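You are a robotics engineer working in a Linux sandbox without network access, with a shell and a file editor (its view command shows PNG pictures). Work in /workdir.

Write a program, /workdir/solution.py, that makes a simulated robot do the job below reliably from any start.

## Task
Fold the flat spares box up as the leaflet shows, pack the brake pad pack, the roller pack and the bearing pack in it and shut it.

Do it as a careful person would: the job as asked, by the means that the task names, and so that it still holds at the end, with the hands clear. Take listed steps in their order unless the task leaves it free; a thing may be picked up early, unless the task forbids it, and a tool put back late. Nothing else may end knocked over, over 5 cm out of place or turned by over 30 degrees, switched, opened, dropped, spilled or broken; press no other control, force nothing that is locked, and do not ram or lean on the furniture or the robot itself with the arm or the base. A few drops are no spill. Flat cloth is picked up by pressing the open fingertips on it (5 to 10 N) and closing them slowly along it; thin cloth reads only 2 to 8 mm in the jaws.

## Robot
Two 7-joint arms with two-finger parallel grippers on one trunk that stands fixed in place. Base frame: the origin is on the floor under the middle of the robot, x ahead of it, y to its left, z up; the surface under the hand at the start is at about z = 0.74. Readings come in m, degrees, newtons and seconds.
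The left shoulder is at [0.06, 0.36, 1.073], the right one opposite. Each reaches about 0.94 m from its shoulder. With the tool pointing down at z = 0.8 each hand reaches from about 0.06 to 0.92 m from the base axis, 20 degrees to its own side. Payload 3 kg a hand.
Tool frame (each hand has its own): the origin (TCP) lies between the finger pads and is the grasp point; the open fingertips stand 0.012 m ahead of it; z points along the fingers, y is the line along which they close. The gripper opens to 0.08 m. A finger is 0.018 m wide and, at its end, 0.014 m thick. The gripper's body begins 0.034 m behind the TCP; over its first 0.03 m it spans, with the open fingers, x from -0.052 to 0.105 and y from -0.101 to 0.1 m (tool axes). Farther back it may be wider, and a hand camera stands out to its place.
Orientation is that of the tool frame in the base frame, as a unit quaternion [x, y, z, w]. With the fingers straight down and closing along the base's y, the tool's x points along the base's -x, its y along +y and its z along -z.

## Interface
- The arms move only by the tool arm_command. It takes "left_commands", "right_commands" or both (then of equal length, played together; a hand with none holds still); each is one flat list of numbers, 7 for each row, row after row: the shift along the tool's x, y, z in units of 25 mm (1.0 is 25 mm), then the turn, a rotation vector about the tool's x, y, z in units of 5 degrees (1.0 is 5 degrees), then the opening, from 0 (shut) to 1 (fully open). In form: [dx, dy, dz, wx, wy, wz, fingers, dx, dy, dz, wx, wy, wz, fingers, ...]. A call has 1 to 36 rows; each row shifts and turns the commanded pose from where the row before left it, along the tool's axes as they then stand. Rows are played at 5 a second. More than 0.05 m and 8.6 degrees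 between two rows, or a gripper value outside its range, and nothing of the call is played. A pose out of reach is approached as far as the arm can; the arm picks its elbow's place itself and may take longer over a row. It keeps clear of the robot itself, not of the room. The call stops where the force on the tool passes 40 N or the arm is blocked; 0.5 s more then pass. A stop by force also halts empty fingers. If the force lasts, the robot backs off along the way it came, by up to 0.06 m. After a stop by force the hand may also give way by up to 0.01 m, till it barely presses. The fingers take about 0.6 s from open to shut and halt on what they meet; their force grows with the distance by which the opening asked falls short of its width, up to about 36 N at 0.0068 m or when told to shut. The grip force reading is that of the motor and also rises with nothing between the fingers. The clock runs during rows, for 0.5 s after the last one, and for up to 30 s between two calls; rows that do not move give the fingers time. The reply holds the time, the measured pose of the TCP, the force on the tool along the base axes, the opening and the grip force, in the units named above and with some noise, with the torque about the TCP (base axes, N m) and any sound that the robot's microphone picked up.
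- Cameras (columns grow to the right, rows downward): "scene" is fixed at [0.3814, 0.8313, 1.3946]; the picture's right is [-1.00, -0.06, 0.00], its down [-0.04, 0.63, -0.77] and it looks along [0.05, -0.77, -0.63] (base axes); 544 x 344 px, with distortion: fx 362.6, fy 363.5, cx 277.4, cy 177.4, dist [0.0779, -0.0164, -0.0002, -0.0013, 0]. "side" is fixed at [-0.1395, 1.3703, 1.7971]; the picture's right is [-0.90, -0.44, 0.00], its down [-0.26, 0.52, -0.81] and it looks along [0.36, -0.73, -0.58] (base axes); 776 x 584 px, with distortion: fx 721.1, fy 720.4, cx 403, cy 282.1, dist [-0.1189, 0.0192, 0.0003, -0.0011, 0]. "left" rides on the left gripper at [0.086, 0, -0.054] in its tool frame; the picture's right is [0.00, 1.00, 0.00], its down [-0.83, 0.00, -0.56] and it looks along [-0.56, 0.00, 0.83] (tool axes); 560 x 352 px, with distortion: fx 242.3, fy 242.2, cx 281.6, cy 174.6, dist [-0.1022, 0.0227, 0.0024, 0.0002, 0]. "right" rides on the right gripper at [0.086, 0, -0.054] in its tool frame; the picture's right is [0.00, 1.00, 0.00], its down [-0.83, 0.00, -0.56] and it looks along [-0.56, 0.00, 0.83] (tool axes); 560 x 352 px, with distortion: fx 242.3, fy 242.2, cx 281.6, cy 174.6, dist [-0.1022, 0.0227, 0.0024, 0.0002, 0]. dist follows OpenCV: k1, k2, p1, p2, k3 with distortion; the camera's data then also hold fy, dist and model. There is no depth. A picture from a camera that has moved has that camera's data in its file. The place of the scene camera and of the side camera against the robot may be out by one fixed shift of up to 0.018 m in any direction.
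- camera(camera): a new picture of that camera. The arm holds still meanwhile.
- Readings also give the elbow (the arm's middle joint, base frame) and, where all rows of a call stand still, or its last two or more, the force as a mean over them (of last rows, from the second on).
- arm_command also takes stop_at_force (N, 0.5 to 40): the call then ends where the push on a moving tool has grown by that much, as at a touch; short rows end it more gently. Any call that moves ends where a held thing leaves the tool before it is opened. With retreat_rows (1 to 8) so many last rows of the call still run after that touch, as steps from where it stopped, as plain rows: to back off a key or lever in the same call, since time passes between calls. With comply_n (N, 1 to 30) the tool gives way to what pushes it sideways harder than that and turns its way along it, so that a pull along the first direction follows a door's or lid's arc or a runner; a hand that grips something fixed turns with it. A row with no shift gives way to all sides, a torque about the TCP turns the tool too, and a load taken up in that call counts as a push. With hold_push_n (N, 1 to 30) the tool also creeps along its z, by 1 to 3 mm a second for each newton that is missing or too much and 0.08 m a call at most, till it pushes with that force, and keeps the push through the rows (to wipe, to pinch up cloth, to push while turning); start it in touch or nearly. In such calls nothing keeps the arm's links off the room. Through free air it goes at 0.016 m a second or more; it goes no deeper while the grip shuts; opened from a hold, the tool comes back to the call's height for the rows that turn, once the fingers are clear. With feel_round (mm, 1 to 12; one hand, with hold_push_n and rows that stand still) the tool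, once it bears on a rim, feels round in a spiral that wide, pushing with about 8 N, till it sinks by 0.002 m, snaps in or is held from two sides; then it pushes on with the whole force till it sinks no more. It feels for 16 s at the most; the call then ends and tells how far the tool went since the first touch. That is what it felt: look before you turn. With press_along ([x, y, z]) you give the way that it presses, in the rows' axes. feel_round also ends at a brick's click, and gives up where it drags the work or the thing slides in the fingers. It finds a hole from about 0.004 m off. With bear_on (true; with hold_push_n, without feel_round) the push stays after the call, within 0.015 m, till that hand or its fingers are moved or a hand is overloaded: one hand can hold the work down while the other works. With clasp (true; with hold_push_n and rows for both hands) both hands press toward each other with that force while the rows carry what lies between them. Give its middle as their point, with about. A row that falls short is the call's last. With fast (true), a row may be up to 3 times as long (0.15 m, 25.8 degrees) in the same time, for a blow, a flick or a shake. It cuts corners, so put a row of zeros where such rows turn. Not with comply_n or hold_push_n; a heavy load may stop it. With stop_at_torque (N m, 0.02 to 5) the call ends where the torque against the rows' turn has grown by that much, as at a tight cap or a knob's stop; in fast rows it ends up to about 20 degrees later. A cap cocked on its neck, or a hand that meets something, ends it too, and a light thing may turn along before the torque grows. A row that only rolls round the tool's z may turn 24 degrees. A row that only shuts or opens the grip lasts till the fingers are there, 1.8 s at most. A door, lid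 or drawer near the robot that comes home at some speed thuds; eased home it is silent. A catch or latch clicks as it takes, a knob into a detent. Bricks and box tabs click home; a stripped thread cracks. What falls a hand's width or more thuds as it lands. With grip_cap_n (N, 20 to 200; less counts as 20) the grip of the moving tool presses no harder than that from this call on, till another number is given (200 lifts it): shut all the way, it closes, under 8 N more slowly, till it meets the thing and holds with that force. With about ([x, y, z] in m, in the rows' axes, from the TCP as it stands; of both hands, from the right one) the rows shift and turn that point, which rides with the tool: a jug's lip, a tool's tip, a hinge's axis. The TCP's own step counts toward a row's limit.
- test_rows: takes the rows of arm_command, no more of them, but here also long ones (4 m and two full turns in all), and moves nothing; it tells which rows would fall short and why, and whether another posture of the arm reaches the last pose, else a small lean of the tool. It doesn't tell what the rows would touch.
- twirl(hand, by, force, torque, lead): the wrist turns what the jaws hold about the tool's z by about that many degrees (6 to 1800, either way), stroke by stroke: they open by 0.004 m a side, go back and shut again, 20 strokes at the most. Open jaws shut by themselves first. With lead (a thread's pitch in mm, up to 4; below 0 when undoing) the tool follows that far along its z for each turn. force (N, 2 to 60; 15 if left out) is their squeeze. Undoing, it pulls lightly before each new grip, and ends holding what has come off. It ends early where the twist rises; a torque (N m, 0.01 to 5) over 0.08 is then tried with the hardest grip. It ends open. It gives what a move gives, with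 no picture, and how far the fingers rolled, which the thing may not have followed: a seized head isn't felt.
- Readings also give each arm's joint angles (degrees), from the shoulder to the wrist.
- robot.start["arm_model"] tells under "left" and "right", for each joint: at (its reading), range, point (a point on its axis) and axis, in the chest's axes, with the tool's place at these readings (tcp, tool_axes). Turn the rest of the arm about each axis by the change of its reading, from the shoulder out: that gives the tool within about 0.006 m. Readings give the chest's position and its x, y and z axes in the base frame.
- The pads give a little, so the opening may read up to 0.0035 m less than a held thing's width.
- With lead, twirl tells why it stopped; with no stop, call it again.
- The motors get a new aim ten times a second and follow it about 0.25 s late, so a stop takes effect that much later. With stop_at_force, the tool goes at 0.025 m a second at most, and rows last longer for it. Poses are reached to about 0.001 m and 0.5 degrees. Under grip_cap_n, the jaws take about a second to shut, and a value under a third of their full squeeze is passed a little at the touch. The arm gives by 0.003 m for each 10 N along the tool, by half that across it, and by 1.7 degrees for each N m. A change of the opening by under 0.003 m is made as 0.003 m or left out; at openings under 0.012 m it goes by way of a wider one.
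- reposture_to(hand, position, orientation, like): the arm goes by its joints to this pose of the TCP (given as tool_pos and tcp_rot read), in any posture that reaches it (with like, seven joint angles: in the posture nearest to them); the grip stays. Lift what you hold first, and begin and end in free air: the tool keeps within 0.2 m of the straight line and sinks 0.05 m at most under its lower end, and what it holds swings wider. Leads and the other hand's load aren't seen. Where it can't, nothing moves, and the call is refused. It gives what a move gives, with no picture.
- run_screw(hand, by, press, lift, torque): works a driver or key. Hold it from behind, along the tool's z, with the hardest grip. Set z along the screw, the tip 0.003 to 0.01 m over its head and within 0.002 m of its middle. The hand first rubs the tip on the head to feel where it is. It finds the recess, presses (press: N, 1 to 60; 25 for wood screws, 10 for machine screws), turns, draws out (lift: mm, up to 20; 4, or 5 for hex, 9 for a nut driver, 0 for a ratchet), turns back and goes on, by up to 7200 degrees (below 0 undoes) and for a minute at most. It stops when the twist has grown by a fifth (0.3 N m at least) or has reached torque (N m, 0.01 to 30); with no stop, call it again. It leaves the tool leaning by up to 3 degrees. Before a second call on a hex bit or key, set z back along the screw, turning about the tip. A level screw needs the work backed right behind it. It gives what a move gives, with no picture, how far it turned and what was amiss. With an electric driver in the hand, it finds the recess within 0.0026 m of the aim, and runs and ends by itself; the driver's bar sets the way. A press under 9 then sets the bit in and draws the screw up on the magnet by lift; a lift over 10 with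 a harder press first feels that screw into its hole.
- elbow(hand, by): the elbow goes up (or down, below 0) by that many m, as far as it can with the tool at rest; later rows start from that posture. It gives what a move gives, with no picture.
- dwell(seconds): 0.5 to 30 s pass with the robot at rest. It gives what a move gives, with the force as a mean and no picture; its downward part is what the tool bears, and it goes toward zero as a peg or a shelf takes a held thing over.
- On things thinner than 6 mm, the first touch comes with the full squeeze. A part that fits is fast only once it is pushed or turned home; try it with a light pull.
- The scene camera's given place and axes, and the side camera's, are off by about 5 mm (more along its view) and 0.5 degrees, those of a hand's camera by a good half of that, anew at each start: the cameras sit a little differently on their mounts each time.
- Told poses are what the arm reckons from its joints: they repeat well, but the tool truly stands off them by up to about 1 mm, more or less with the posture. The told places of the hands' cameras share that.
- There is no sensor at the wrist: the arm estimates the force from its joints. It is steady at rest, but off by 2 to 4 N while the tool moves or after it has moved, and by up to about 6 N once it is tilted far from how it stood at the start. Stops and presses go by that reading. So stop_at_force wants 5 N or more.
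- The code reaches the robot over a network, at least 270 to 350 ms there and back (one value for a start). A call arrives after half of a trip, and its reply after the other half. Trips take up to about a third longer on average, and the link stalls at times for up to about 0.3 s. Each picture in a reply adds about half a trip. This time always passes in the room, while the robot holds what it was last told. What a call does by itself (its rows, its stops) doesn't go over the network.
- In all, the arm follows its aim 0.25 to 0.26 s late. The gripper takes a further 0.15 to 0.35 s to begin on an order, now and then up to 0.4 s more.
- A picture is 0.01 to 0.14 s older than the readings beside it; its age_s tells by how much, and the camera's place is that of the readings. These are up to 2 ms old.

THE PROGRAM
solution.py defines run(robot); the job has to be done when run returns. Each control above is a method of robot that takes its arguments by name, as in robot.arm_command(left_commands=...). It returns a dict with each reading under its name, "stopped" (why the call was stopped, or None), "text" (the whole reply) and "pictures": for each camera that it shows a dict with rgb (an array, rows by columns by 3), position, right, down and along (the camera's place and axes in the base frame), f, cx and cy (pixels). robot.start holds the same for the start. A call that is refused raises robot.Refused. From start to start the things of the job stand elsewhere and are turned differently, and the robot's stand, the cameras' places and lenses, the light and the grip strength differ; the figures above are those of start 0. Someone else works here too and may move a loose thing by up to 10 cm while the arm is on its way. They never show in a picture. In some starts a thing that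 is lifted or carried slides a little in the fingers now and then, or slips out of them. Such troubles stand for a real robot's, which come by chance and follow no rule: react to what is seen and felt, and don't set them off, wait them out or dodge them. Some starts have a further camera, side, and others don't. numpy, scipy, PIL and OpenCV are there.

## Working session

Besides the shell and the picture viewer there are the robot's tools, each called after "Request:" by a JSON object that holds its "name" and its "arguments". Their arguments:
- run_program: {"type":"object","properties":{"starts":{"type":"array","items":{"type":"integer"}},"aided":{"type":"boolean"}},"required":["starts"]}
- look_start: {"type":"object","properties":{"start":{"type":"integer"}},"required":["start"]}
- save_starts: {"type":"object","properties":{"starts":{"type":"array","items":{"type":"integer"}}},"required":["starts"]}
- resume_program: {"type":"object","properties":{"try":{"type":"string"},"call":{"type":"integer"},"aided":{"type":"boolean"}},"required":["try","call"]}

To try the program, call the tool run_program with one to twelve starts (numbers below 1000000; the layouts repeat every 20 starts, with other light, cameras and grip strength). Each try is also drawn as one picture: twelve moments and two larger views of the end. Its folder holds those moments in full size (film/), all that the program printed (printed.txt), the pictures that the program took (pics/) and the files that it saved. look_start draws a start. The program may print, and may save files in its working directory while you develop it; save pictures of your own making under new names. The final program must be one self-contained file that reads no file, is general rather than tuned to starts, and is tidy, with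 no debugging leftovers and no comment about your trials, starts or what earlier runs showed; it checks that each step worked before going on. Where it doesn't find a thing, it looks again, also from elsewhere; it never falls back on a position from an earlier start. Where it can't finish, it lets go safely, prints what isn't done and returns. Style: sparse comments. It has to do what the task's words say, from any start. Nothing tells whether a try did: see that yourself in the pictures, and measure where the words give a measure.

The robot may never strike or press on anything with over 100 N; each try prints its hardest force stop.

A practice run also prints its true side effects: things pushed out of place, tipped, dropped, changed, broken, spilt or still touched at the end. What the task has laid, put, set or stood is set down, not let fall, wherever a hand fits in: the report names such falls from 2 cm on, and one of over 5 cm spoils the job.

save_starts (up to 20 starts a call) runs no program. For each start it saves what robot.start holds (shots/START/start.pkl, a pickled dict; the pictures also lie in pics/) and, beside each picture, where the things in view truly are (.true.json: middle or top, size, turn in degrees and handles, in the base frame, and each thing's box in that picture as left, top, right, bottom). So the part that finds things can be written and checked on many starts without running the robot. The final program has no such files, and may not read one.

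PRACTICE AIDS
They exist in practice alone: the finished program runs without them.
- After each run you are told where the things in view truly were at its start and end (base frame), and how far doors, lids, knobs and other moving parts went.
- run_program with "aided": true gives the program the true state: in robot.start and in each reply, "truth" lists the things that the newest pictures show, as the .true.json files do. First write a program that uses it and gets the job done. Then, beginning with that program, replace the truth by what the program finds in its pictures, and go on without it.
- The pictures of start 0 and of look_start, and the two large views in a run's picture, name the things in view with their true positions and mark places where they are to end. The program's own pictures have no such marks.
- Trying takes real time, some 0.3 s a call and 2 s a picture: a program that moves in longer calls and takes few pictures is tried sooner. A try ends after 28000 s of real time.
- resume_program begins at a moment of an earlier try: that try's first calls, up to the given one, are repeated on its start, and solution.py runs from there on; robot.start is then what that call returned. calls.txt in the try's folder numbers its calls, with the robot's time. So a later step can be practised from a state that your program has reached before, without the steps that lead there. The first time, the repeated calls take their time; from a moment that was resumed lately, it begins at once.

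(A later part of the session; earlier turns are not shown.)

```bash
cd /workdir && cut -c1-200 $(ls -d runs/10*_start143 | tail -1)/trace.txt
```

```text
== lock c3 t579 56 10
UNSURE [444.6  43.6   0.1  14.3   1.7   0.3   0.1  93.7  94.   88.9  89.7  87.8  87.5  89.9  -1.4   1.1   0.6   0.9   0. ] 76.5 149.5 [1.5 1.6 0.3 0.3]
find_box 0.577151 29.304887237757768 [432 116   0]
LOST [446.6  47.2   0.   14.5   1.2   0.4   0.1  92.9  92.8  88.8  92.2  90.2  86.1  88.2  -1.2   1.1   0.7   0.8   0. ] 83.5 151.0 [1.6 1.7 0.3 0.3]
>> Not done yet: lock (the box is not seen where it should be).
UNSURE [444.2  44.    0.   14.1   1.9   0.3   0.3  94.   91.9  88.6  90.   88.3  86.9  89.5  -1.5   1.1   0.6   0.8   0. ] 87.5 191.0 [1.5 1.7 0.3 0.2]
find_box 0.5776266 17.131659091068308 [424 104   0]
LOST [446.1  45.3   0.   14.6   1.6   0.3  -0.1  94.   92.3  89.   89.3  90.   86.6  90.5  -1.6   1.2   0.7   0.7   0. ] 81.5 188.5 [1.6 1.7 0.3 0.3]
>> Not done yet: lock (the box is not seen where it should be).
UNSURE [445.7  45.6   0.   14.5   1.5   0.3  -0.   93.8  92.6  89.   89.5  89.8  86.3  90.2  -1.5   1.2   0.7   0.8   0. ] 88.0 194.0 [1.5 1.7 0.3 0.2]
find_box 0.59831816 14.495244144471114 [416 104   0]
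LOST [444.1  43.8   0.   14.1   1.9   0.3   0.1  93.9  93.   88.4  87.2  88.6  86.5  89.3  -1.4   1.1   0.6   0.8   0. ] 95.5 198.5 [1.5 1.7 0.3 0.2]
>> Not done yet: lock (the box is not seen where it should be).
UNSURE [446.1  45.3   0.   14.5   1.6   0.2  -0.1  93.3  92.8  88.9  89.2  89.8  86.4  90.4  -1.5   1.2   0.6   0.8   0. ] 84.0 193.0 [1.5 1.7 0.3 0.2]
find_box 0.59187406 14.515773613875565 [416 100   0]
LOST [444.5  43.4   0.   14.    2.    0.3   0.2  93.4  92.5  88.7  86.9  89.   86.7  89.5  -1.4   1.1   0.6   0.8   0. ] 90.5 197.5 [1.5 1.7 0.3 0.2]
>> Not done yet: lock (the box is not seen where it should be).
UNSURE [446.6  45.6   0.   14.7   1.8   0.2  -0.1  93.5  93.6  88.6  89.6  90.   86.4  90.1  -1.5   1.1   0.7   0.8   0. ] 79.0 194.0 [1.6 1.7 0.3 0.3]
find_box 0.59632826 14.708506070223008 [420 104   0]
LOST [444.7  43.7   0.   14.3   2.2   0.2  -0.1  94.2  91.9  88.1  87.6  88.6  86.9  89.4  -1.7   1.    0.6   0.8   0. ] 84.0 208.5 [1.5 1.7 0.3 0.2]
>> Not done yet: lock (the box is not seen where it should be).
UNSURE [446.8  45.8   0.   14.8   1.9   0.2   0.   93.1  92.7  88.8  89.5  89.8  86.5  89.7  -1.6   1.1   0.7   0.8   0. ] 83.0 193.0 [1.6 1.7 0.3 0.3]
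find_box 0.5896294 14.750750203492684 [416 104   0]
LOST [446.5  46.    0.   14.7   1.8   0.2   0.1  93.1  91.4  88.7  89.5  89.6  86.6  89.6  -1.7   1.1   0.6   0.8   0. ] 85.0 194.0 [1.5 1.7 0.3 0.2]
>> Not done yet: lock (the box is not seen where it should be).
UNSURE [446.   45.3   0.   14.5   1.6   0.2  -0.2  93.9  92.3  88.9  89.1  89.9  86.2  90.1  -1.6   1.1   0.7   0.8   0. ] 83.5 192.0 [1.6 1.7 0.3 0.3]
find_box 0.5915429 14.501674416529921 [416 100   0]
LOST [444.   43.2   0.   14.2   2.    0.3  -0.   93.7  93.   88.7  88.2  88.5  86.5  89.2  -1.5   1.2   0.6   0.8   0. ] 93.0 195.5 [1.5 1.7 0.3 0.2]
>> Not done yet: lock (the box is not seen where it should be).
UNSURE [445.9  45.2   0.   14.5   1.5   0.3  -0.1  93.5  92.6  89.4  89.7  90.1  86.3  90.3  -1.5   1.1   0.6   0.8   0. ] 86.5 194.0 [1.5 1.7 0.3 0.2]
find_box 0.5948074 14.465114498682484 [416 100   0]
LOST [443.9  42.9   0.   14.1   2.1   0.3   0.1  93.5  92.4  88.6  89.3  88.6  86.8  89.7  -1.6   1.1   0.6   0.8   0. ] 91.0 199.5 [1.5 1.7 0.3 0.2]
>> Not done yet: lock (the box is not seen where it should be).
UNSURE [445.9  45.5   0.   14.5   1.4   0.3  -0.3  93.8  93.3  88.8  89.7  90.   86.4  90.6  -1.6   1.1   0.7   0.7   0. ] 84.5 193.0 [1.5 1.7 0.3 0.2]
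find_box 0.5968308 14.482479141553446 [416 104   0]
LOST [446.   46.    0.   14.6   1.6   0.3  -0.3  93.8  93.2  88.7  89.7  90.1  86.4  90.4  -1.6   1.1   0.7   0.8   0. ] 80.5 190.0 [1.6 1.7 0.3 0.3]
>> Not done yet: lock (the box is not seen where it should be).
UNSURE [445.7  45.2   0.   14.4   1.5   0.2  -0.2  93.7  92.9  88.9  89.4  89.7  86.5  90.5  -1.6   1.1   0.7   0.7   0. ] 87.0 195.0 [1.5 1.7 0.3 0.2]
find_box 0.60307294 14.430134587926766 [412 104   0]
LOST [446.3  46.    0.   14.7   2.    0.3  -0.2  93.8  93.3  88.6  89.6  89.7  86.9  89.5  -1.6   1.1   0.7   0.8   0. ] 83.0 192.0 [1.6 1.7 0.3 0.3]
>> Not done yet: lock (the box is not seen where it should be).
```

```bash
cd /workdir; cat dev/build.sh; cat /tmp/body.py; wc -l src/*.py; diff <(cat dev/final_101.py) <(cat src/a_rig.py src/b_sight.py src/c_steps.py src/d_fold.py | grep -v '#dbg') | head -200
```

```text
#!/bin/bash
# build.sh [final | extra files]
cd /workdir
if [ "$1" = final ]; then cat src/a_rig.py src/b_sight.py src/c_steps.py src/d_fold.py | grep -v '#dbg$' > solution.py
else cat src/a_rig.py src/b_sight.py src/c_steps.py src/d_fold.py src/dbg.py dev/truth.py "$@" > solution.py; fi
python3 -m py_compile solution.py


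def run(robot):
    job = Job(Logged(robot))
    job.robot.camera(camera='left'); job.robot.camera(camera='right'); job.robot.camera(camera='scene')
    job.box = true_box(job.robot.T, job.robot.now)
    job.set_frame(*job.box.place())
    job.insist('lock', lock_front)
    print(job.heard, [job.robot.T[n]['now'] for n in ('front wall', 'wall top', 'inner wall')])
  235 src/a_rig.py
  495 src/b_sight.py
  319 src/c_steps.py
  524 src/d_fold.py
   45 src/dbg.py
 1618 total
1237c1237
<     """Stands the front wall up and rolls its top and the inner wall over the ears, till the fingers pinch them."""
---
>     """Stands the front wall up and rolls its top and the inner wall over the ears."""
1288a1289,1292
> 
> 
> def pinch_walls(job):
>     """Squeezes the inner wall up to the ears, which draws its tabs over their slots."""
1290c1294
<         job.go('right', way([0, -83.4, 19.5], R, 0), *[STILL] * 4, step=0.7, options=dict(grip_cap_n=200))
---
>         job.go('right', way([0, -83.4, 19.5], att(-180), 0), *[STILL] * 4, step=0.7, options=dict(grip_cap_n=200))
1297c1301
< def press_tabs(job):
---
> def press_tabs(job, nudges):
1300,1302c1304,1305
<     R, job.heard = rot(X, -8) @ att(-180), ''
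<     job.go('right', way([0, middle, 19], gap=13), *[STILL] * 4)
<     for nudge in (1.2, 2.2, 3.2, 4.2, 0.4, 5.2):
---
>     job.go('right', way([0, middle - min(nudges[0], 2), 19], gap=13), *[STILL] * 4)
>     for nudge in nudges:
1304c1307
<         job.go('right', way([0, y, 14], R), way([0, y, 4]), STILL, step=1.4, turn=4)
---
>         job.go('right', way([0, y, 14], rot(X, -8) @ att(-180)), way([0, y, 4]), STILL, step=1.4, turn=4)
1307a1311,1312
>         job.go('right', way([0, y, 14]), step=3)
>         if 'click' in job.heard:
1309,1311c1314,1315
<         job.go('right', way([0, y, 14]), step=4)
<     job.go('right', way([0, y, 14]), way([0, middle, 18], att(-180), 24), STILL, way(gap=46), STILL, STILL, step=3)
<     job.go('right', way([0, middle, 100]))
---
>     job.go('right', way([0, middle - 1, 19], att(-180)), step=3)
>     return 'click' in job.heard
1320c1324,1325
<     def locked():
---
>     """The wall may stand by friction alone, with the tabs beside their slots: only their click tells that it holds."""
>     def stands():
1326c1331,1332
<     if locked():
---
>     rolled = stands()
>     if rolled and 'click' in job.heard:
1327a1334
>     job.heard = ''
1330,1332c1337,1346
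<     roll_over(job)
<     press_tabs(job)
<     return locked()
---
>     if rolled:
>         job.go('right', way([0, -83.4, 100], att(-180), 46), way([0, -83.4, 35]), way([0, -83.4, 19.5]), step=15)
>     else:
>         roll_over(job)
>     for nudges in ((1.2, 2.2), (2.2, 3.2), (1.2, 0.4), (3.2, 4.2)):
>         pinch_walls(job)
>         if press_tabs(job, nudges):
>             break
>     job.go('right', way(gap=24), STILL, way(gap=46), STILL, STILL, way([0, -83.4, 100]))
>     return stands() and 'click' in job.heard
```

```bash
cd /workdir; cat src/d_fold.py
```

```text
# ---------------------------------------------------------------- folding

def bear_down(job, hand, force, idle, steps=3):
    for _ in range(steps):
        missing = force - (job.force(hand)[2] - idle)
        if missing < 2.5:
            break
        job.go(hand, way(job.aim(hand)[0] - Z * min(3.5, missing / 3.8)), STILL, step=2)


def press(job, hand, x, y, az, lean, gap=60, force=24, height=CARD):
    """Holds the card down with the fingertips; the arm's own give makes the force."""
    z = height + 9 * abs(sin(lean))
    job.go(hand, way([x, y, z + 70], att(az, lean), gap), way([x, y, z + 10]))
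    idle = job.force(hand)[2]
    job.go(hand, *[way([x, y, z + dz]) for dz in (6, 3, 1.5, 0, -1.2, *np.linspace(-2, -force / 6, 2))], STILL)
    bear_down(job, hand, force, idle)
    job.pressing.add(hand)
    log('  press', hand, job.lag(hand), job.force(hand), idle) #dbg
    if job.lag(hand)[2] < 1.5:
        raise Trouble('there is no card under the fingers')


def slide_blank(job):
    """Both hands press on the flat blank, far apart, and take it along."""
    job.set_frame(*job.box.place())
    job.rise(130)
    job.ready(left=way([30, 190, 130], att(90, -12), 80), right=way([0, -115, 130], att(-90, 12), 80))
    job.look()
    if not job.is_at(job.bench.flat):
        press(job, 'left', 30, 190, 90, -12, gap=80, force=12)
        press(job, 'right', 0, -115, -90, 12, gap=80, force=12)
        route = job.bench.route(job.box)
        moves = [(job.axes.T @ ([x, y, TABLE] - job.origin), job.axes.T @ rot(Z, yaw)) for x, y, yaw in route]
        job.move(**{h: [way(shift + turn @ job.aim(h)[0], turn @ job.aim(h)[1]) for shift, turn in moves] for h in HANDS})
        job.box = job.box.copy(route[-1])
    job.rise(190)
    job.calibrate(job.look())
    return job.is_at(job.bench.flat, 25)


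def toe(p, az, lean):
    """Shut fingers with their camera toward az and the lower edge of their other side at p."""
    R = att(az, lean)
    return way(p + 9 * R[:, 0], R, 0)


def lift_edge(job, hand, hinge, az, length, tops, push, extra):
    """Pushes against the cut edge of a flat panel and lifts it by friction, so that its crease leaves it ajar.

    Gives the table's level as the hand felt it."""
    out = pol(az)

    def at(r, z):
        return toe(hinge + out * r + Z * z, az, -6)

    def arc(angle, r):
        return at(r * cos(angle), level + 1 + r * sin(angle))

    def felt():
        p, R = job.tip(hand)
        p = p - 9 * R[:, 0] - hinge
        return p @ out, p[2]

    job.go(hand, *[at(length - 14, z) for z in (90, 17, 10, 6)])
    job.go(hand, at(length - 14, 0.5), STILL, step=1.4)
    level = felt()[1] - CARD
    job.go(hand, at(length - 14, 9), at(length + 14, 9), step=12)
    for top in tops:
        z = level + 3
        for r, height in ((13, 2.2), (10, 1), (7, 0.8), (4, 0.8)):
            job.go(hand, at(length + r, z), step=2)
            z += np.clip(level + height - felt()[1], -1.3, 1)
        idle, r = job.force(hand) @ out, length - 2.5
        while True:
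            job.go(hand, at(r, z), STILL, step=1.5)
            pushed, give = job.force(hand) @ out - idle, felt()[0] - r
            if give > 7 or (give > 2.6 and pushed > push - 1):
                break
            if r < length - 15:
                raise Trouble('the edge of the card is not felt where it was seen')
            r -= np.clip((push + 1 - pushed) / 3, 1, 2.5)
        hinge = hinge + out * (felt()[0] - length)
        log('  lift', hand, 'lev %.1f z %.1f edge %.1f give %.1f push %.1f' % (level, felt()[1], r + give - length, give, pushed)) #dbg
        job.go(hand, *[arc(a, length - give - extra * min(1, a / 16)) for a in np.arange(0, top + 1, 150 / length)[1:]])
        log('  top r %.1f' % (np.hypot(felt()[0], felt()[1] - level) - length), job.force(hand)) #dbg
        job.go(hand, *[STILL] * 6, *[arc(a, length - 3) for a in np.linspace(top, 5, 8)], arc(5, length + 2),
               at(length + 14, 7), step=9)
    job.go(hand, at(length + 14, 95))
    return level


def bend(job, hand, hinge, az, length, top, hold, swing, bite):
    """Gets under a panel that stands ajar and pushes it over to top, from where it springs back part of the way."""
    out = pol(az)

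    def at(angle, back=0):
        lean = np.interp(angle, [30, 100], [-8, 6])
        normal = out * sin(angle) - Z * cos(angle)
        edge = hinge + Z * CARD / 2 + length * (out * cos(angle) + Z * sin(angle)) + normal * CARD / 2
        along = max(angle, 92.5 - lean)
        inward = np.interp(angle, [9, 9 + 500 / length, 50, 70], [bite - 3, bite, 2, 0])
        p = (edge - 11 * (out * cos(along) + Z * sin(along)) - out * inward
             + normal * (back - np.interp(angle, [50, 70], [0, 1.6])))
        p[2] = max(p[2], hinge[2] + 2)
        return toe(p, az + swing * np.clip((angle - 20) / 40, 0, 1), lean)

    job.go(hand, *[toe(hinge + out * (length + 14) + Z * z, az, -6) for z in (95, 20, 7)])
    job.go(hand, *[at(a) for a in np.linspace(9, top, int(top / 5))], step=8)
    log('  bend', job.lag(hand), job.force(hand)); show(job, 'top') #dbg
    job.wait(hold)
    job.go(hand, *[at(a, 4) for a in np.linspace(top, 70, 6)], way(at(70, 8)[0] + 60 * Z), step=20)


# The folding hand; a point of the crease and the way to the free edge; the panel's length; how far it is bent over and
# how far it has to stay; where the other hand presses (x, y, azimuth, lean, gap).
Fold = namedtuple('Fold', 'hand hinge az length top enough holder swing hold tops push extra bite',
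                  defaults=(0, 8, (39,), 9, 4, 3))
FOLDS = {
    'far side': Fold('left', (91.5, 15), 0, 53.5, 159, 82, (-45, -10, -170, 17, 60)),
    'near side': Fold('right', (-91.5, -15), 180, 53.5, 159, 82, (38, 10, 0, 15, 60), 15),
    'front wall': Fold('right', (0, -86.5), -90, 112, 90, 30, (0, 165, 90, 10, 76), 0, 4, (17, 45), 7.5, 2, 4.5),
    'near wing': Fold('right', (-87.5, 235), 180, 45.5, 150, 84, (50, 245, 10, 20, 60), 15),
    'far wing': Fold('left', (87.5, 255), 0, 45.5, 150, 84, (-35, 240, -170, 15, 60)),
    'flap': Fold('left', (0, 303.5), 90, 45, 110, 52, (0, 165, -90, 5, 60)),
}


def above(x, y, az, lean, gap):
    return way([x, y, 125], att(az, lean), gap)


def fold_panel(job, name):
    fold = FOLDS[name]
    hand, hinge = fold.hand, np.array([*fold.hinge, 0.0])
    ears = [ear for ear in NAMES if ear.endswith(' ear') and PANELS[ear][0] == name]
    loose = {name: (-2, min(fold.top, 110)), **{ear: (-50, 10) for ear in ears}}
    job.rise(100)
    job.ready(**{hand: toe(hinge + pol(fold.az) * fold.length + 120 * Z, fold.az, -6), OTHER[hand]: above(*fold.holder)})
    job.look(loose)
    if job.box[name] >= fold.enough:
        return True
    press(job, OTHER[hand], *fold.holder)
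    top = fold.top + 6 * (job.box[name] > fold.top / 3)
    if job.box[name] < 7:
        hinge[2] = lift_edge(job, hand, hinge, fold.az, fold.length, fold.tops, fold.push, fold.extra)
        job.look({name: (-2, 40)}, hands=[hand])
        if job.box[name] < 7:
            return False
    bend(job, hand, hinge, fold.az, fold.length, top, fold.hold, fold.swing, fold.bite)
    job.rise(125, [OTHER[hand]])
    job.look(loose)
    return job.box[name] >= fold.enough


def fold_ear(job, hand, sx, sy, start, top):
    """Swings an ear in with one finger and pinches it toward its side wall with the other behind that."""
    R, z = att(90 * sy), 38
    wall = 91.5 + 46.6 / np.tan(np.radians(min(93, job.box['far side' if sx > 0 else 'near side'])))

    def at(angle, gap=48, back=0):
        r = 42 if angle < 90 else np.interp(angle, [90, 120], [25, 45])
        inward = r * sin(angle) - (CARD / 2 + back) * cos(angle) - (17 if angle < 90 else 0)
        outward = r * cos(angle) + (CARD / 2 + back) * sin(angle)
        gap = np.interp(angle, [0, 60], [0, gap])
        tilt = rot(Y, -sx * np.interp(angle, [-35, -20, 40], [18 if sx > 0 else 10, 10, 0]))
        return way([sx * (wall - inward + gap / 2), sy * (92.8 + outward), z], tilt @ R, gap)

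    first, last = at(start, back=11), at(85, back=4)
    pinch = at(top, CARD / 2 + 45 * sin(top) - CARD / 2 * cos(top))
    astride = way([sx * (wall - 17), pinch[0][1], z], R, 48)
    job.go(hand, *[way(first[0] + up * Z, *first[1:]) for up in (50, 32, 20, 12, 5, 0)])
    swing = [at(a) for a in np.linspace(start, 120, int((120 - start) / 10) + 1)[1:]]
    job.go(hand, *swing, astride, pinch, STILL, STILL, step=9)
    job.wait(6)
    show(job, 'pinched') #dbg
    job.go(hand, astride, STILL, STILL, at(120), at(100, back=3), last, way(last[0] + 60 * Z), step=12)


def fold_ears(job, end):
    hand, sy, top, enough, holder = (('left', 1, 157, 86, (0, -178, -90, 10, 76)) if end == 'back'
                                     else ('right', -1, 138, 66, (0, 165, 90, 10, 76)))
    ears = {f'{side} {end} ear': sx for side, sx in (('near', -1), ('far', 1))[::sy]}
    loose, viewpoint = {ear: (-50, 125) for ear in ears}, way([0, 150 * sy, 130], att(90 * sy), 48)
    job.rise(100)
    job.ready(**{hand: viewpoint, OTHER[hand]: above(*holder)})
    job.look(loose)
    undone = [ear for ear in ears if job.box[ear] < enough]
    if undone:
        press(job, OTHER[hand], *holder)
        for ear in undone:
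            fold_ear(job, hand, ears[ear], sy, min(job.box[ear] - 4, 60), top + 4 * (job.box[ear] > 50))
        job.rise(125, [OTHER[hand]])
        job.go(hand, viewpoint)
        job.look(loose)
    return all(job.box[ear] >= enough for ear in ears)


def roll_over(job):
    """Stands the front wall up and rolls its top and the inner wall over the ears."""
    R, outside, front = att(-180), -87.4, job.box['front wall']
    curl = job.box['wall top'] + job.box['inner wall']
    reach, wide = (43, 60) if curl < 20 else (34, 50)

    def at(y, z, gap):
        """The pad of the finger nearer the lid at y."""
        return way([0, y - gap / 2, z], R, gap)

    def astride(y, z, gap, tilt=40):
        """The pad of the outer finger at y and z, the other one higher."""
        return way([0, y + gap / 2 * cos(tilt), z + gap / 2 * sin(tilt)], rot(X, tilt) @ R, gap)

    def spot(wall, top, inner, r):
        """A point on the outside of the inner wall, for the three panels' angles from upright."""
        return [-86.5, CARD / 2] + sum(length * np.array([sin(a), cos(a)]) for length, a in (
            (53.3, wall), (6.7, top), (r, inner), (CARD / 2, inner - 90)))

    def stand(angle, back=0):
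        (y, z), (end, _) = [spot(angle - 90, angle - 90, angle - 90 + curl, r) for r in (reach, 52)]
        return at(min(y, end) - 17.2 - back, z - 2, wide)

    def over(angle, gap=None):
        # At the end the finger slides toward the crease, which keeps the tabs high enough to clear the base.
        if curl < 20:
            r = np.interp(angle, [50, 80, 90, 105, 150, 180], [43, 52, 44, 46, 45, 38])
            y, z = spot(0, min(0.7 * angle, 70), angle, r)
        else:
            r = np.interp(angle, [80, 90, 115, 150, 180], [42, 34, 36, 45, 38])
            y, z = spot(0, max(0, angle - 112), angle, r)
        return at(y - (13.5 if angle < 90 else 0), z, gap or y - outside)

    if curl > 65:
        # The outer finger stands the wall up, and the other one comes down on the curled part from above.
        before = -100 - 62 * cos(front)
        arc = [astride(outside - 48 * cos(a), max(26, 48 * sin(a)), 80) for a in np.linspace(front - 10, 90, 8)]
        job.go('right', astride(before, 110, 80), astride(before, max(26, 48 * sin(front - 10)), 80), STILL)
        job.settle()
        job.go('right', *arc, step=6)
        show(job, 'stood') #dbg
        job.go('right', way(gap=62), STILL, astride(outside, 48, 62), way(gap=48), STILL, astride(outside, 48, 48), step=4)
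        show(job, 'astride') #dbg
        job.go('right', astride(outside, 48, 40, 20), over(112), step=3, turn=4)
    else:
        start = min(front + 2, 70)
        first = stand(start, 12)
        job.go('right', way(first[0] + 40 * Z, R, wide), first, STILL)
        job.settle()
        job.go('right', *[stand(a) for a in np.linspace(start, 88, 8)],
               *[over(a, wide) for a in (22, 35, 50, 65, 80, 90) if a > curl + 10], step=8)
        show(job, 'stood') #dbg
        job.go('right', over(100, wide), over(108, wide), way(gap=over(108)[2]), STILL, STILL, STILL, over(108), step=5)
    show(job, 'over') #dbg
    if job.go('right', *[over(a) for a in range(112, 161, 4)], STILL, step=5, options=dict(stop_at_force=32)):
        log('  wedged', job.tip('right')[0], job.force('right'), job.gap('right')) #dbg
        raise Trouble('the inner wall is wedged on the ears')
    job.go('right', over(166), STILL, STILL, over(172), STILL, STILL, step=2)


def pinch_walls(job):
    """Squeezes the inner wall up to the ears, which draws its tabs over their slots."""
    for _ in range(3):
        job.go('right', way([0, -83.4, 19.5], att(-180), 0), *[STILL] * 4, step=0.7, options=dict(grip_cap_n=200))
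        show(job, 'pinched'); log(job.lag('right'), job.force('right'), job.gap('right'), job.heard) #dbg
        if 7 < job.gap('right') < 10.5:
            return
        job.go('right', way(gap=20), STILL, STILL, way([0, -77.5, 13]), way([0, -80.3, 15], gap=14), STILL, step=2)
    raise Trouble('the inner wall does not come up to the ears')


def press_tabs(job, nudges):
    """The palm pushes the inner wall down, while the tilted inner finger keeps its tabs over their slots."""
    (_, middle, _), thick, idle = job.tip('right')[0], job.gap('right'), job.force('right')[2]
    job.go('right', way([0, middle - min(nudges[0], 2), 19], gap=13), *[STILL] * 4)
    for nudge in nudges:
        y = middle + thick / 2 - job.gap('right') / 2 - nudge
        job.go('right', way([0, y, 14], rot(X, -8) @ att(-180)), way([0, y, 4]), STILL, step=1.4, turn=4)
        bear_down(job, 'right', 32, idle, 5)
        log('  tabs %.1f' % nudge, job.tip('right')[0], job.force('right'), job.gap('right'), job.reply['right_grip_force'], job.heard); show(job, '') #dbg
        if 'click' in job.heard:
            job.wait(3)
        job.go('right', way([0, y, 14]), step=3)
        if 'click' in job.heard:
            break
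    job.go('right', way([0, middle - 1, 19], att(-180)), step=3)
    return 'click' in job.heard


LOCKED = {'wall top': 88, 'inner wall': 91, 'front wall': 90}
UNLOCKED = [{'wall top': 0, 'inner wall': 0, 'front wall': (10, 75)},
            *[{'wall top': angle, 'front wall': (10, 75), 'inner wall': (-10, 110)} for angle in (5, 30)]]


def lock_front(job):
    """The wall may stand by friction alone, with the tabs beside their slots: only their click tells that it holds."""
    def stands():
        job.rise(125)
        job.go('right', way([0, -150, 130], att(-90)))
        job.look(LOCKED, *UNLOCKED)
        return job.box['front wall'] > 82

    rolled = stands()
    if rolled and 'click' in job.heard:
        return True
    job.heard = ''
    job.ready(left=above(*FOLDS['front wall'].holder))
    press(job, 'left', *FOLDS['front wall'].holder)
    if rolled:
        job.go('right', way([0, -83.4, 100], att(-180), 46), way([0, -83.4, 35]), way([0, -83.4, 19.5]), step=15)
    else:
        roll_over(job)
    for nudges in ((1.2, 2.2), (2.2, 3.2), (1.2, 0.4), (3.2, 4.2)):
        pinch_walls(job)
        if press_tabs(job, nudges):
            break
    job.go('right', way(gap=24), STILL, way(gap=46), STILL, STILL, way([0, -83.4, 100]))
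    return stands() and 'click' in job.heard


# ---------------------------------------------------------------- the tray and the lid

def on_front_wall(hand, tilt=0, z=25, lift=0, gap=None):
    """The hand astride the front wall while the tray is tipped up about its back crease."""
    hinge, R = np.array([0, 86.5, CARD / 2]), rot(X, -tilt)
    return way(hinge + R @ ([0, -83.2, z] - hinge) + lift * Z, R @ att(0 if hand == 'left' else -180), gap)


def take_tray(job, hand):
    tilt = job.box['base']
    job.go(hand, on_front_wall(hand, tilt, 100, gap=40), on_front_wall(hand, tilt), way(gap=0), STILL, STILL,
           options=dict(grip_cap_n=200))
    log('  tray grip', job.gap(hand), job.lag(hand)) #dbg
    if not 6 < job.gap(hand) < 14:
        raise Trouble('the front wall is not in the fingers')
    return tilt


def tip_tray(job, hand, start, end):
    job.go(hand, *[on_front_wall(hand, a, lift=1) for a in np.linspace(start, end, int(abs(end - start) / 4) + 2)])


def slide_tray(job, hand, tilt, place):
    job.box = job.box.copy(place)
    job.set_frame(*place)
    job.go(hand, on_front_wall(hand, tilt, lift=1), on_front_wall(hand, tilt), step=12, turn=3)


def leave_tray(job, hand, tilt):
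    job.go(hand, way(gap=36), STILL, STILL, on_front_wall(hand, tilt, 100))


def raise_back_wall(job):
    """Tips the tray up till the back wall is square to it, and leaves the box lying on its lid."""
    job.rise(130)
    job.go('right', way([-40, -260, 200], att(-120)))
    job.posture('left', [0, -83.2, 200], att(0), 57)
    job.look(STANDING, LAID)
    tip_tray(job, 'left', take_tray(job, 'left'), 88)
    show(job, '88') #dbg
    job.wait(3)
    tip_tray(job, 'left', 88, 40)
    slide_tray(job, 'left', 40, job.bench.laid)
    leave_tray(job, 'left', 40)
    job.posture('left', [60, 260, 200], att(10), 60)
    job.posture('right', [-150, 220, 200], att(-170), 30)
    job.look(LAID, STANDING)
    return job.box['base'] > 25 and job.is_at(job.bench.laid, 30)


def stand_tray(job):
    job.rise(200)
    job.move(left=[way([40, 350, 220], att(90))], right=[way([0, -60, 220], att(-120))])
    job.look(LAID, STANDING)
    tilt = take_tray(job, 'right')
    slide_tray(job, 'right', tilt, job.bench.standing)
    tip_tray(job, 'right', tilt, 0)
    leave_tray(job, 'right', 0)
    job.go('right', way([0, -120, 160], att(-90)))
    job.look(STANDING, LAID)
    return job.box['base'] < 4 and job.is_at(job.bench.standing, 30)


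def on_lid(angle, back=0, r=None):
    """Shut fingers on the outside of the lid, r from its crease; angle is the lid's against the table."""
    r, lean = r or np.interp(angle, [70, 105], [150, 125]), np.interp(angle, [110, 150], [45, 30])
    wall = min(89, angle - np.interp(angle, [34, 60], [0, 10]))
    crease = np.array([0, 86.5 + 53 * cos(wall), CARD / 2 + 53 * sin(wall)])
    normal = np.array([0, sin(angle), -cos(angle)])
    p = crease + r * np.array([0, cos(angle), sin(angle)]) + normal * (CARD / 2 + 9 * abs(sin(angle + lean)) + back)
    return way(p, att(90, lean), 0)


def swing_lid(start, end):
    return [on_lid(a) for a in np.linspace(start, end, int(abs(end - start) / 4) + 2)]


def on_flap(lid, flap, back=0):
    """Shut fingers on the outside of the flap; lid and flap are their angles against the table."""
    crease = np.array([0, 86.5 + 164 * cos(lid), 54.5 + 164 * sin(lid)])
    r = min(33, (crease[2] - 69) / -sin(flap))
    normal = np.array([0, sin(flap), -cos(flap)])
    return toe(crease + r * np.array([0, cos(flap), sin(flap)]) + normal * (CARD / 2 + back), -90, 30)


SHUT = {'back wall': 89, 'lid': (80, 96), 'flap': 90}
AJAR = [{'lid': angle, 'back wall': (15, 92), 'flap': (40, 100)} for angle in range(0, 72, 12)]
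LOWERED = [{'back wall': 89, 'lid': (55, 80), 'flap': angle} for angle in range(52, 96, 6)]
BEFORE_BOX = way([0, -170, 210], att(-90, 12), 80)


def lid_angle(job):
    return job.box['back wall'] + job.box['lid']


def is_shut(job):
    job.move(left=[way([20, 330, 300], att(90, 10), 80)], right=[BEFORE_BOX])
    views, tray = job.look(SHUT, *AJAR), footprint(job.box.outlines()[:1])
    return lid_angle(job) > 175 and not any(
        tray[cells(spot)] for view in views for name in PACKS for spot, _ in sightings(view, name, 20))


def press_front(job, lean, force):
    """Bears on the rolled front wall, which holds the box and seats the inner wall's tabs."""
    press(job, 'right', 0, -83.4, -90, lean, force=force, height=55.5)
    job.wait(4)


def lower_lid(job):
    """Gets behind the lid and pushes it over till its flap hangs above the front wall."""
    into_lid = np.linalg.inv(job.box.frames()[NAMES.index('lid')]) @ rigid(rot(Z, job.box.state[3]), job.box.state[:3])
    start = next((a for a in range(156, 20, -2) if (into_lid @ [*on_lid(a)[0], 1])[2] < -14), 20)
    p, R, _ = on_lid(start, r=190) if start < 60 else on_lid(start, 20)
    job.ready(left=way([0, p[1], 300], R, 0))
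    if start < 112:
        press_front(job, 8, 24)
    job.go('left', way(p + 50 * Z), way(p), step=25)
    job.go('left', *swing_lid(start, max(start, 112)), step=10)
    job.rise(75, ['right'])
    job.go('right', BEFORE_BOX)
    job.go('left', *swing_lid(max(start, 112), 156), step=10)
    job.look(*LOWERED, *AJAR, hands=['right'])
    if lid_angle(job) < 140:
        raise Trouble('the lid has slipped off the fingers')


def tuck_lid(job):
    """The right hand turns the flap in behind the front wall, and the left one pushes the lid home."""
    flap = lid_angle(job) + job.box['flap']
    job.go('left', on_lid(156))
    job.go('right', way([0, -150, 130], att(-90, 30), 0), on_flap(156, flap, 25), on_flap(156, flap, 5),
           *[on_flap(156, a) for a in np.linspace(flap, 266, 10)])
    angles = np.linspace(156, 169, 6)
    job.move(left=[on_lid(a) for a in angles], right=[on_flap(a, min(272, a + 110)) for a in angles])
    job.go('right', on_flap(169, 272, 15), BEFORE_BOX)
    job.go('left', *swing_lid(169, 180.5), step=3)
    show(job, '182'); log(job.lag('left'), job.force('left')) #dbg
    job.wait(8)
    job.go('left', *swing_lid(180, 165), way([0, 150, 200], att(90), 80))
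    job.wait(5)


def shut_lid(job):
    job.set_frame(*job.box.place())
    job.rise(130, ['right'])
    if not is_shut(job):
        lower_lid(job)
        tuck_lid(job)
        if not is_shut(job):
            return False
    press_front(job, -4, 30)
    job.rise(130, ['right'])
    shut = is_shut(job); show(job, 'end'); return shut #dbg
    return is_shut(job)


# ---------------------------------------------------------------- the job

def work(job):
    def with_room(what, step, *args):
        job.insist(what, lambda _: all(clear_away(job, name) for name in PACKS) and step(job, *args))

    job.insist('find the box and the packs', survey)
    for name in PACKS:
        job.insist(f'move the {name} out of the way', clear_away, name)
    job.watched = set(PACKS)
    with_room('slide the blank within reach of both hands', slide_blank)

    job.posture('left', [150, 40, 200], att(0), 55)
    job.posture('right', [-60, -60, 200], att(-170, 10), 38)
    for name in ('far side', 'near side'):
        with_room(f'fold up the {name} wall', fold_panel, name)
    job.go('right', way([-60, -150, 130], att(-130)))
    for end in ('back', 'front'):
        with_room(f'fold in the {end} ears', fold_ears, end)
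    with_room('fold up the front wall', fold_panel, 'front wall')
    with_room('lock the inner wall', lock_front)
    with_room('fold up the back wall', raise_back_wall)
    job.watched.clear()
    for name in ('near wing', 'far wing'):
        job.insist(f'fold up the {name}', fold_panel, name)
    job.move(left=[way([60, 330, 130], att(45))], right=[way([0, 165, 130], att(-90))])
    job.posture('left', [0, 335, 130], att(90), 58)
    job.insist('fold up the flap', fold_panel, 'flap')
    job.insist('stand the tray on its base', stand_tray)

    for name in PACKS:
        job.insist(f'pack the {name}', pack_in, name)
    job.insist('shut the lid', shut_lid)


def run(robot):
    job = Job(robot)
    try:
        work(job)
        print('The box is folded, packed and shut.')
    except (Unfinished, Trouble) as what:
        print(f'Stopped; not done: {what}, and the steps after it.')
    if job.load:
        try:
            put_aside(job)
        except Trouble as trouble:
            print(f'The pack in the hand could not be set down properly: {trouble}')
    job.back_off()
```

```bash
cd /workdir; cat src/c_steps.py | head -175; cat src/dbg.py; cat dev/truth.py
```

```text
# ---------------------------------------------------------------- looking and trying again

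OVERHEAD = att(180, -30)
ELBOW = {'left': 60, 'right': 38}
LAID = {'back wall': 0, 'base': (4, 60)}
STANDING = {'base': 0, 'back wall': (0, 60)}


class Job(Rig):
    """The robot, and what it knows of the table, the box and the packs."""

    def __init__(self, robot):
        super().__init__(robot)
        self.mounts, self.table, self.box, self.packs = Mounts(), None, None, {}
        self.bench, self.load, self.watched = None, None, set()

    def views(self, hands=HANDS, pictures=None):
        tools = {h: (rigid(self.tcp(h)[1], self.tcp(h)[0] - TABLE * Z), self.gap(h)) for h in HANDS}
        return [View((pictures or self.robot.camera(camera=h)['pictures'])[h], h, tools, self.mounts[h]) for h in hands]

    def look(self, *guesses, hands=HANDS):
        """Finds the box anew and works in its frame; each guess names the folds that may have changed."""
        views = self.views(hands)
        self.settle()

        def best(reach, *boxes):
            return max((fit(box, views, self.mounts, guess, reach) for box in boxes if box for guess in guesses or [{}]),
                       key=lambda found: 2 * found.matched - found.in_sight)

        box = best(10, self.box)
        if not box.sure():
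            log('UNSURE', box.state, box.matched, box.in_sight, box.doubt[:4]) #dbg
            box = best(26, self.box, find_box(views, box, 30))
        if not box.sure():
            log('LOST', box.state, box.matched, box.in_sight, box.doubt[:4]) #dbg
            raise Trouble('the box is not seen where it should be')
        self.box = box
        self.set_frame(*box.place())
        self.watch(views)
        return views

    def watch(self, views):
        """Notices a pack that someone has put where the box is being folded."""
        for name in sorted(self.watched):
            pack = find_pack(name, views, self.table.top & (self.bench.from_work < 60), 0, self.box.bodies())
            if pack and np.linalg.norm(pack.at - self.packs[name].at) > 20:
                self.packs[name] = pack
                self.watched.remove(name)
                raise Trouble(f'the {name} has been moved close to the box')

    def calibrate(self, views):
        """The flat blank shows how the hands' cameras sit on their mounts."""
        self.mounts = self.box.refine(views, self.mounts, np.r_[10, 10, 0.3, 3, np.full(len(NAMES), 0.3)])
        self.set_frame(*self.box.place())

    def is_at(self, place, within=15):
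        return np.linalg.norm((self.box.place() - place) * [1, 1, 3]) < within

    def rise(self, z, hands=HANDS):
        low = {h: self.tip(h)[0] for h in hands if self.aim(h)[0][2] < z - 1}
        self.pressing -= set(low)
        if low:
            self.move(**{h: [way(p), way(p + 12 * Z), way([*p[:2], z])] for h, p in low.items()})

    def ready(self, **poses):
        """Brings the hands to these poses in free air and swings the elbows out, away from awkward postures."""
        self.move(**{hand: [pose] for hand, pose in poses.items()})
        for hand in poses:
            for _ in range(5):
                joints = self.reply[hand + '_joint angles']
                now = swivel(hand, joints)
                if abs(ELBOW[hand] - now) < 14:
                    break
                if not self.posture(hand, *self.aim(hand), np.clip(ELBOW[hand], now - 22, now + 22), [joints]):
                    break

    def back_off(self):
        """Lets go of the box and lifts both hands."""
        for hand in sorted(HANDS, key=lambda h: h in self.pressing):
            try:
                if 4 < self.gap(hand) < 75 and hand not in self.pressing and not (self.load and hand == 'right'):
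                    self.go(hand, way(gap=np.clip(self.gap(hand) + 24, 46, 80)), *[STILL] * 4)
                self.rise(170, [hand])
            except Trouble as trouble:
                print(f'The {hand} hand does not come free: {trouble}')

    def insist(self, what, step, *args, tries=10):
        """Repeats a step till it finds its work done."""
        for _ in range(tries):
            try:
                if step(self, *args):
                    return
                print(f'Not done yet: {what}.')
            except Trouble as trouble:
                print(f'Not done yet: {what} ({trouble}).')
            self.back_off()
        raise Unfinished(what)


def survey(job):
    """Finds the blank, the table and the packs."""
    views = job.views(pictures=job.robot.start['pictures'])
    job.set_frame()
    for x, y in ((480, 0), (400, 100), (540, -100)):
        job.ready(left=way([x, y + 250, 290], OVERHEAD, 80), right=way([x, y - 220, 290], OVERHEAD, 80))
        views += job.views()
        job.box = find_box(views, Box(450, 150, 0), 60)
        if job.box:
            break
    else:
        return False
    job.set_frame(*job.box.place())
    job.ready(left=way([20, 150, 220], att(90)), right=way([0, -150, 220], att(-90)))
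    views += job.look()
    job.calibrate(views)
    job.table = Table(views, job.box)
    job.bench = Bench(job.table)
    for name in PACKS:
        job.packs[name] = find_pack(name, views, job.table.top) or search_pack(job, name)
    return True


class Bench:
    """Where the box is worked on: flat, laid on its lid, and standing; between the table's edge and the leaflet."""

    def __init__(self, table):
        def flat(x):
            return np.array([x, np.interp(x, [400, 450], [25, 50]), np.interp(x, [400, 450, 530], [8, 15, 22])])

        def cramped(x):
            camera = flat(x) * [1, 1, 0] + rot(Z, flat(x)[2]) @ [209, 15, 0]
            return (max(0, table.near + 160 - x) ** 2 + 1.2 * max(0, 18 - table.from_leaflet[cells(camera)]) ** 2
                    + 0.01 * (x - 450) ** 2)

        self.table, self.flat = table, flat(min(range(396, 560, 2), key=cramped))
        self.laid = np.array([max(self.flat[0], 412) + 221.5 * sin(25), 185 - 221.5 * cos(25), 25])
        self.standing = np.array([max(480, table.near + 170), 10, 8])
        trays = [Box(*place).outlines()[0] for place in (self.laid, self.standing)]
        self.from_work = distance(footprint(Box(*self.flat).outlines() + trays))

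    def route(self, box):
        """The places by which the flat blank gets to its own without touching the leaflet."""
        way_there, places = self.flat - box.place(), []
        for share in np.linspace(0, 1, int((np.hypot(*way_there[:2]) + 3.5 * abs(way_there[2])) / 8) + 2):
            place = box.place() + share * way_there
            spare = self.table.from_leaflet[cells(np.vstack(box.copy(place).outlines()))].min()
            places.append(place - X * np.clip(12 - spare, 0, 4 * len(places)))
        return places

    def apart(self, box):
        """How far each place on the table is from where the box and the fingers have to go."""
        passing = [outline for place in self.route(box) for outline in box.copy(place).outlines()]
        return np.minimum(distance(footprint(passing)) - 12, self.from_work - 40)


# ---------------------------------------------------------------- moving packs

GRIP, CARRY = 11, 78
Load = namedtuple('Load', 'pack width az lean')


def reach_over(job, p, R, gap=None):
    """Moves the right hand across the table, round the leaflet's end."""
    here, p = job.aim('right')[0], np.array(p, float)
    beyond = max(here, p, key=lambda q: q[0])
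    via = [way([560, beyond[1], max(here[2], p[2])], R, gap)] * bool(min(here[0], p[0]) < 560 < beyond[0])
    job.go('right', *via, way(p, R, gap), step=30)
    if p[2] > 100:
        job.ready(right=STILL)


def see_pack(job, name, expected=None):
    """The pack, by its outline; its colour alone will do where it is expected."""


np.set_printoptions(precision=1,suppress=True,linewidth=200)
import pickle,sys,types
_m=sys.modules['sol']=types.ModuleType('sol')
for _c in (Mounts,Box,Table,Bench,Pack,Load): _c.__module__='sol'; setattr(_m,_c.__name__,_c)
_out=open('trace.txt','w')
def log(*a,**k): _print(*a,file=_out,**k); _out.flush()
_print=print
def print(*a): _print(*a); log('>>',*a)
class Logged:
    def __init__(s,robot):
        s._r=robot; s.start=robot.start; s.Refused=robot.Refused; s._f=open('log.pkl','wb'); s.T={}; s.now={}; s.n=0; s._put('start',{},robot.start)
    def _put(s,n,kw,out):
        pickle.dump((n,kw,out),s._f); s._f.flush()
        new={t['name'].replace('flat spares box ',''):t for t in out.get('truth',[])}; s.T.update(new)
        if n!='camera': s.now={}
        s.now.update(new)
    def __getattr__(s,n):
        def call(**kw):
            out=getattr(s._r,n)(**kw); s.n+=1; s._put(n,kw,out); return out
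        return call
_ab=lambda n:''.join(w[0] for w in n.split()) if n!='lid' else n
def show(g,tag):
    T=g.robot.T; b=T.get('flat spares box')
    if not b: return
    log('  ##',tag,g.axes.T@(np.array(b['centre'])*1000-g.origin),b['yaw'],b['tilt'],' '.join(f"{_ab(TN.get(n,n))}={t['now']:.0f}" for n,t in sorted(T.items()) if 'now' in t and abs(t['now'])>0.5))
_look=Job.look
def _dlook(g,*a,**k):
    r=_look(g,*a,**k); B=g.box; s=f"LOOK c{g.robot.n} t{g.reply['t']:.0f} {B.place()} {B.matched:.0f}/{B.in_sight:.0f}"
    loose={n for q in a for n in q}
    if 'flat spares box' in g.robot.T:
        T=true_box(g.robot.T,g.robot.now); d=B.state-T.state
        s+=f" err {d[[0,1,3]]} "+' '.join('%s %.0f%+.0f'%(_ab(n),T[n],d[4+i]) for i,n in enumerate(NAMES) if n in loose or abs(d[4+i])>4)
    else: s+=' '+' '.join('%s %.0f'%(_ab(n),B[n]) for n in NAMES if n in loose)
    log(s); return r
Job.look=_dlook
_insist=Job.insist
def _dinsist(g,what,*a,**k):
    log(f"== {what} c{g.robot.n} t{g.reply['t']:.0f}",*[f"{swivel(h,g.reply[h+'_joint angles']):.0f}" for h in HANDS])
    pickle.dump({k:v for k,v in g.__dict__.items() if k not in('robot','reply')},open(f'job_{g.robot.n}.pkl','wb'))
    return _insist(g,what,*a,**k)
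Job.insist=_dinsist
_run=run
def run(robot): _run(Logged(robot))
TN={'right side':'far side','left side':'near side','right back ear':'far back ear','left back ear':'near back ear','right front ear':'far front ear','left front ear':'near front ear','right lid wing':'far wing','left lid wing':'near wing','lid flap':'flap'}
TPIV={'far side':(91.5,0),'near side':(-91.5,0),'front wall':(0,-86.5),'wall top':(0,-139.8),'inner wall':(0,-146.5),'back wall':(0,86.5),'lid':(0,139.5),'flap':(0,303.5),'far wing':(87.5,221.5),'near wing':(-87.5,221.5),
      'far back ear':(118.5,83.5),'near back ear':(-118.5,83.5),'far front ear':(118.5,-83.5),'near front ear':(-118.5,-83.5)}
def true_box(T,now):
    """precise state from the rounded truth: T all known, now = fresh entries"""
    from scipy.optimize import least_squares
    b=T['flat spares box']; B=Box(b['centre'][0]*1000,b['centre'][1]*1000,b['yaw'])
    for n,t in T.items():
        if 'now' in t: B[TN.get(n,n)]=t['now']
    bw=B['back wall']; obs=[(NAMES.index(TN.get(n,n)),np.array([*TPIV[TN.get(n,n)],1.4,1]),np.array(t['pivot'])*1000-TABLE*Z) for n,t in now.items() if 'pivot' in t]
    if 'flat spares box' in now: obs.append((0,np.array([0,0,1.4,1]),np.array(b['centre'])*1000-TABLE*Z))
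    def res(p):
        B.state[[0,1,3]]=p[:3]; B['base']=p[3]; B['back wall']=bw-p[3]; F=B.frames()
        return np.r_[np.concatenate([(F[i]@q)[:3]-o for i,q,o in obs]+[[]]),p[2]-b['yaw'],p[3]-b['tilt'],(p[:2]-p0[:2])*1e-3]
    p0=np.r_[B.place(),b['tilt']]; r=least_squares(res,p0); B.res=res(r.x)
    return B
```

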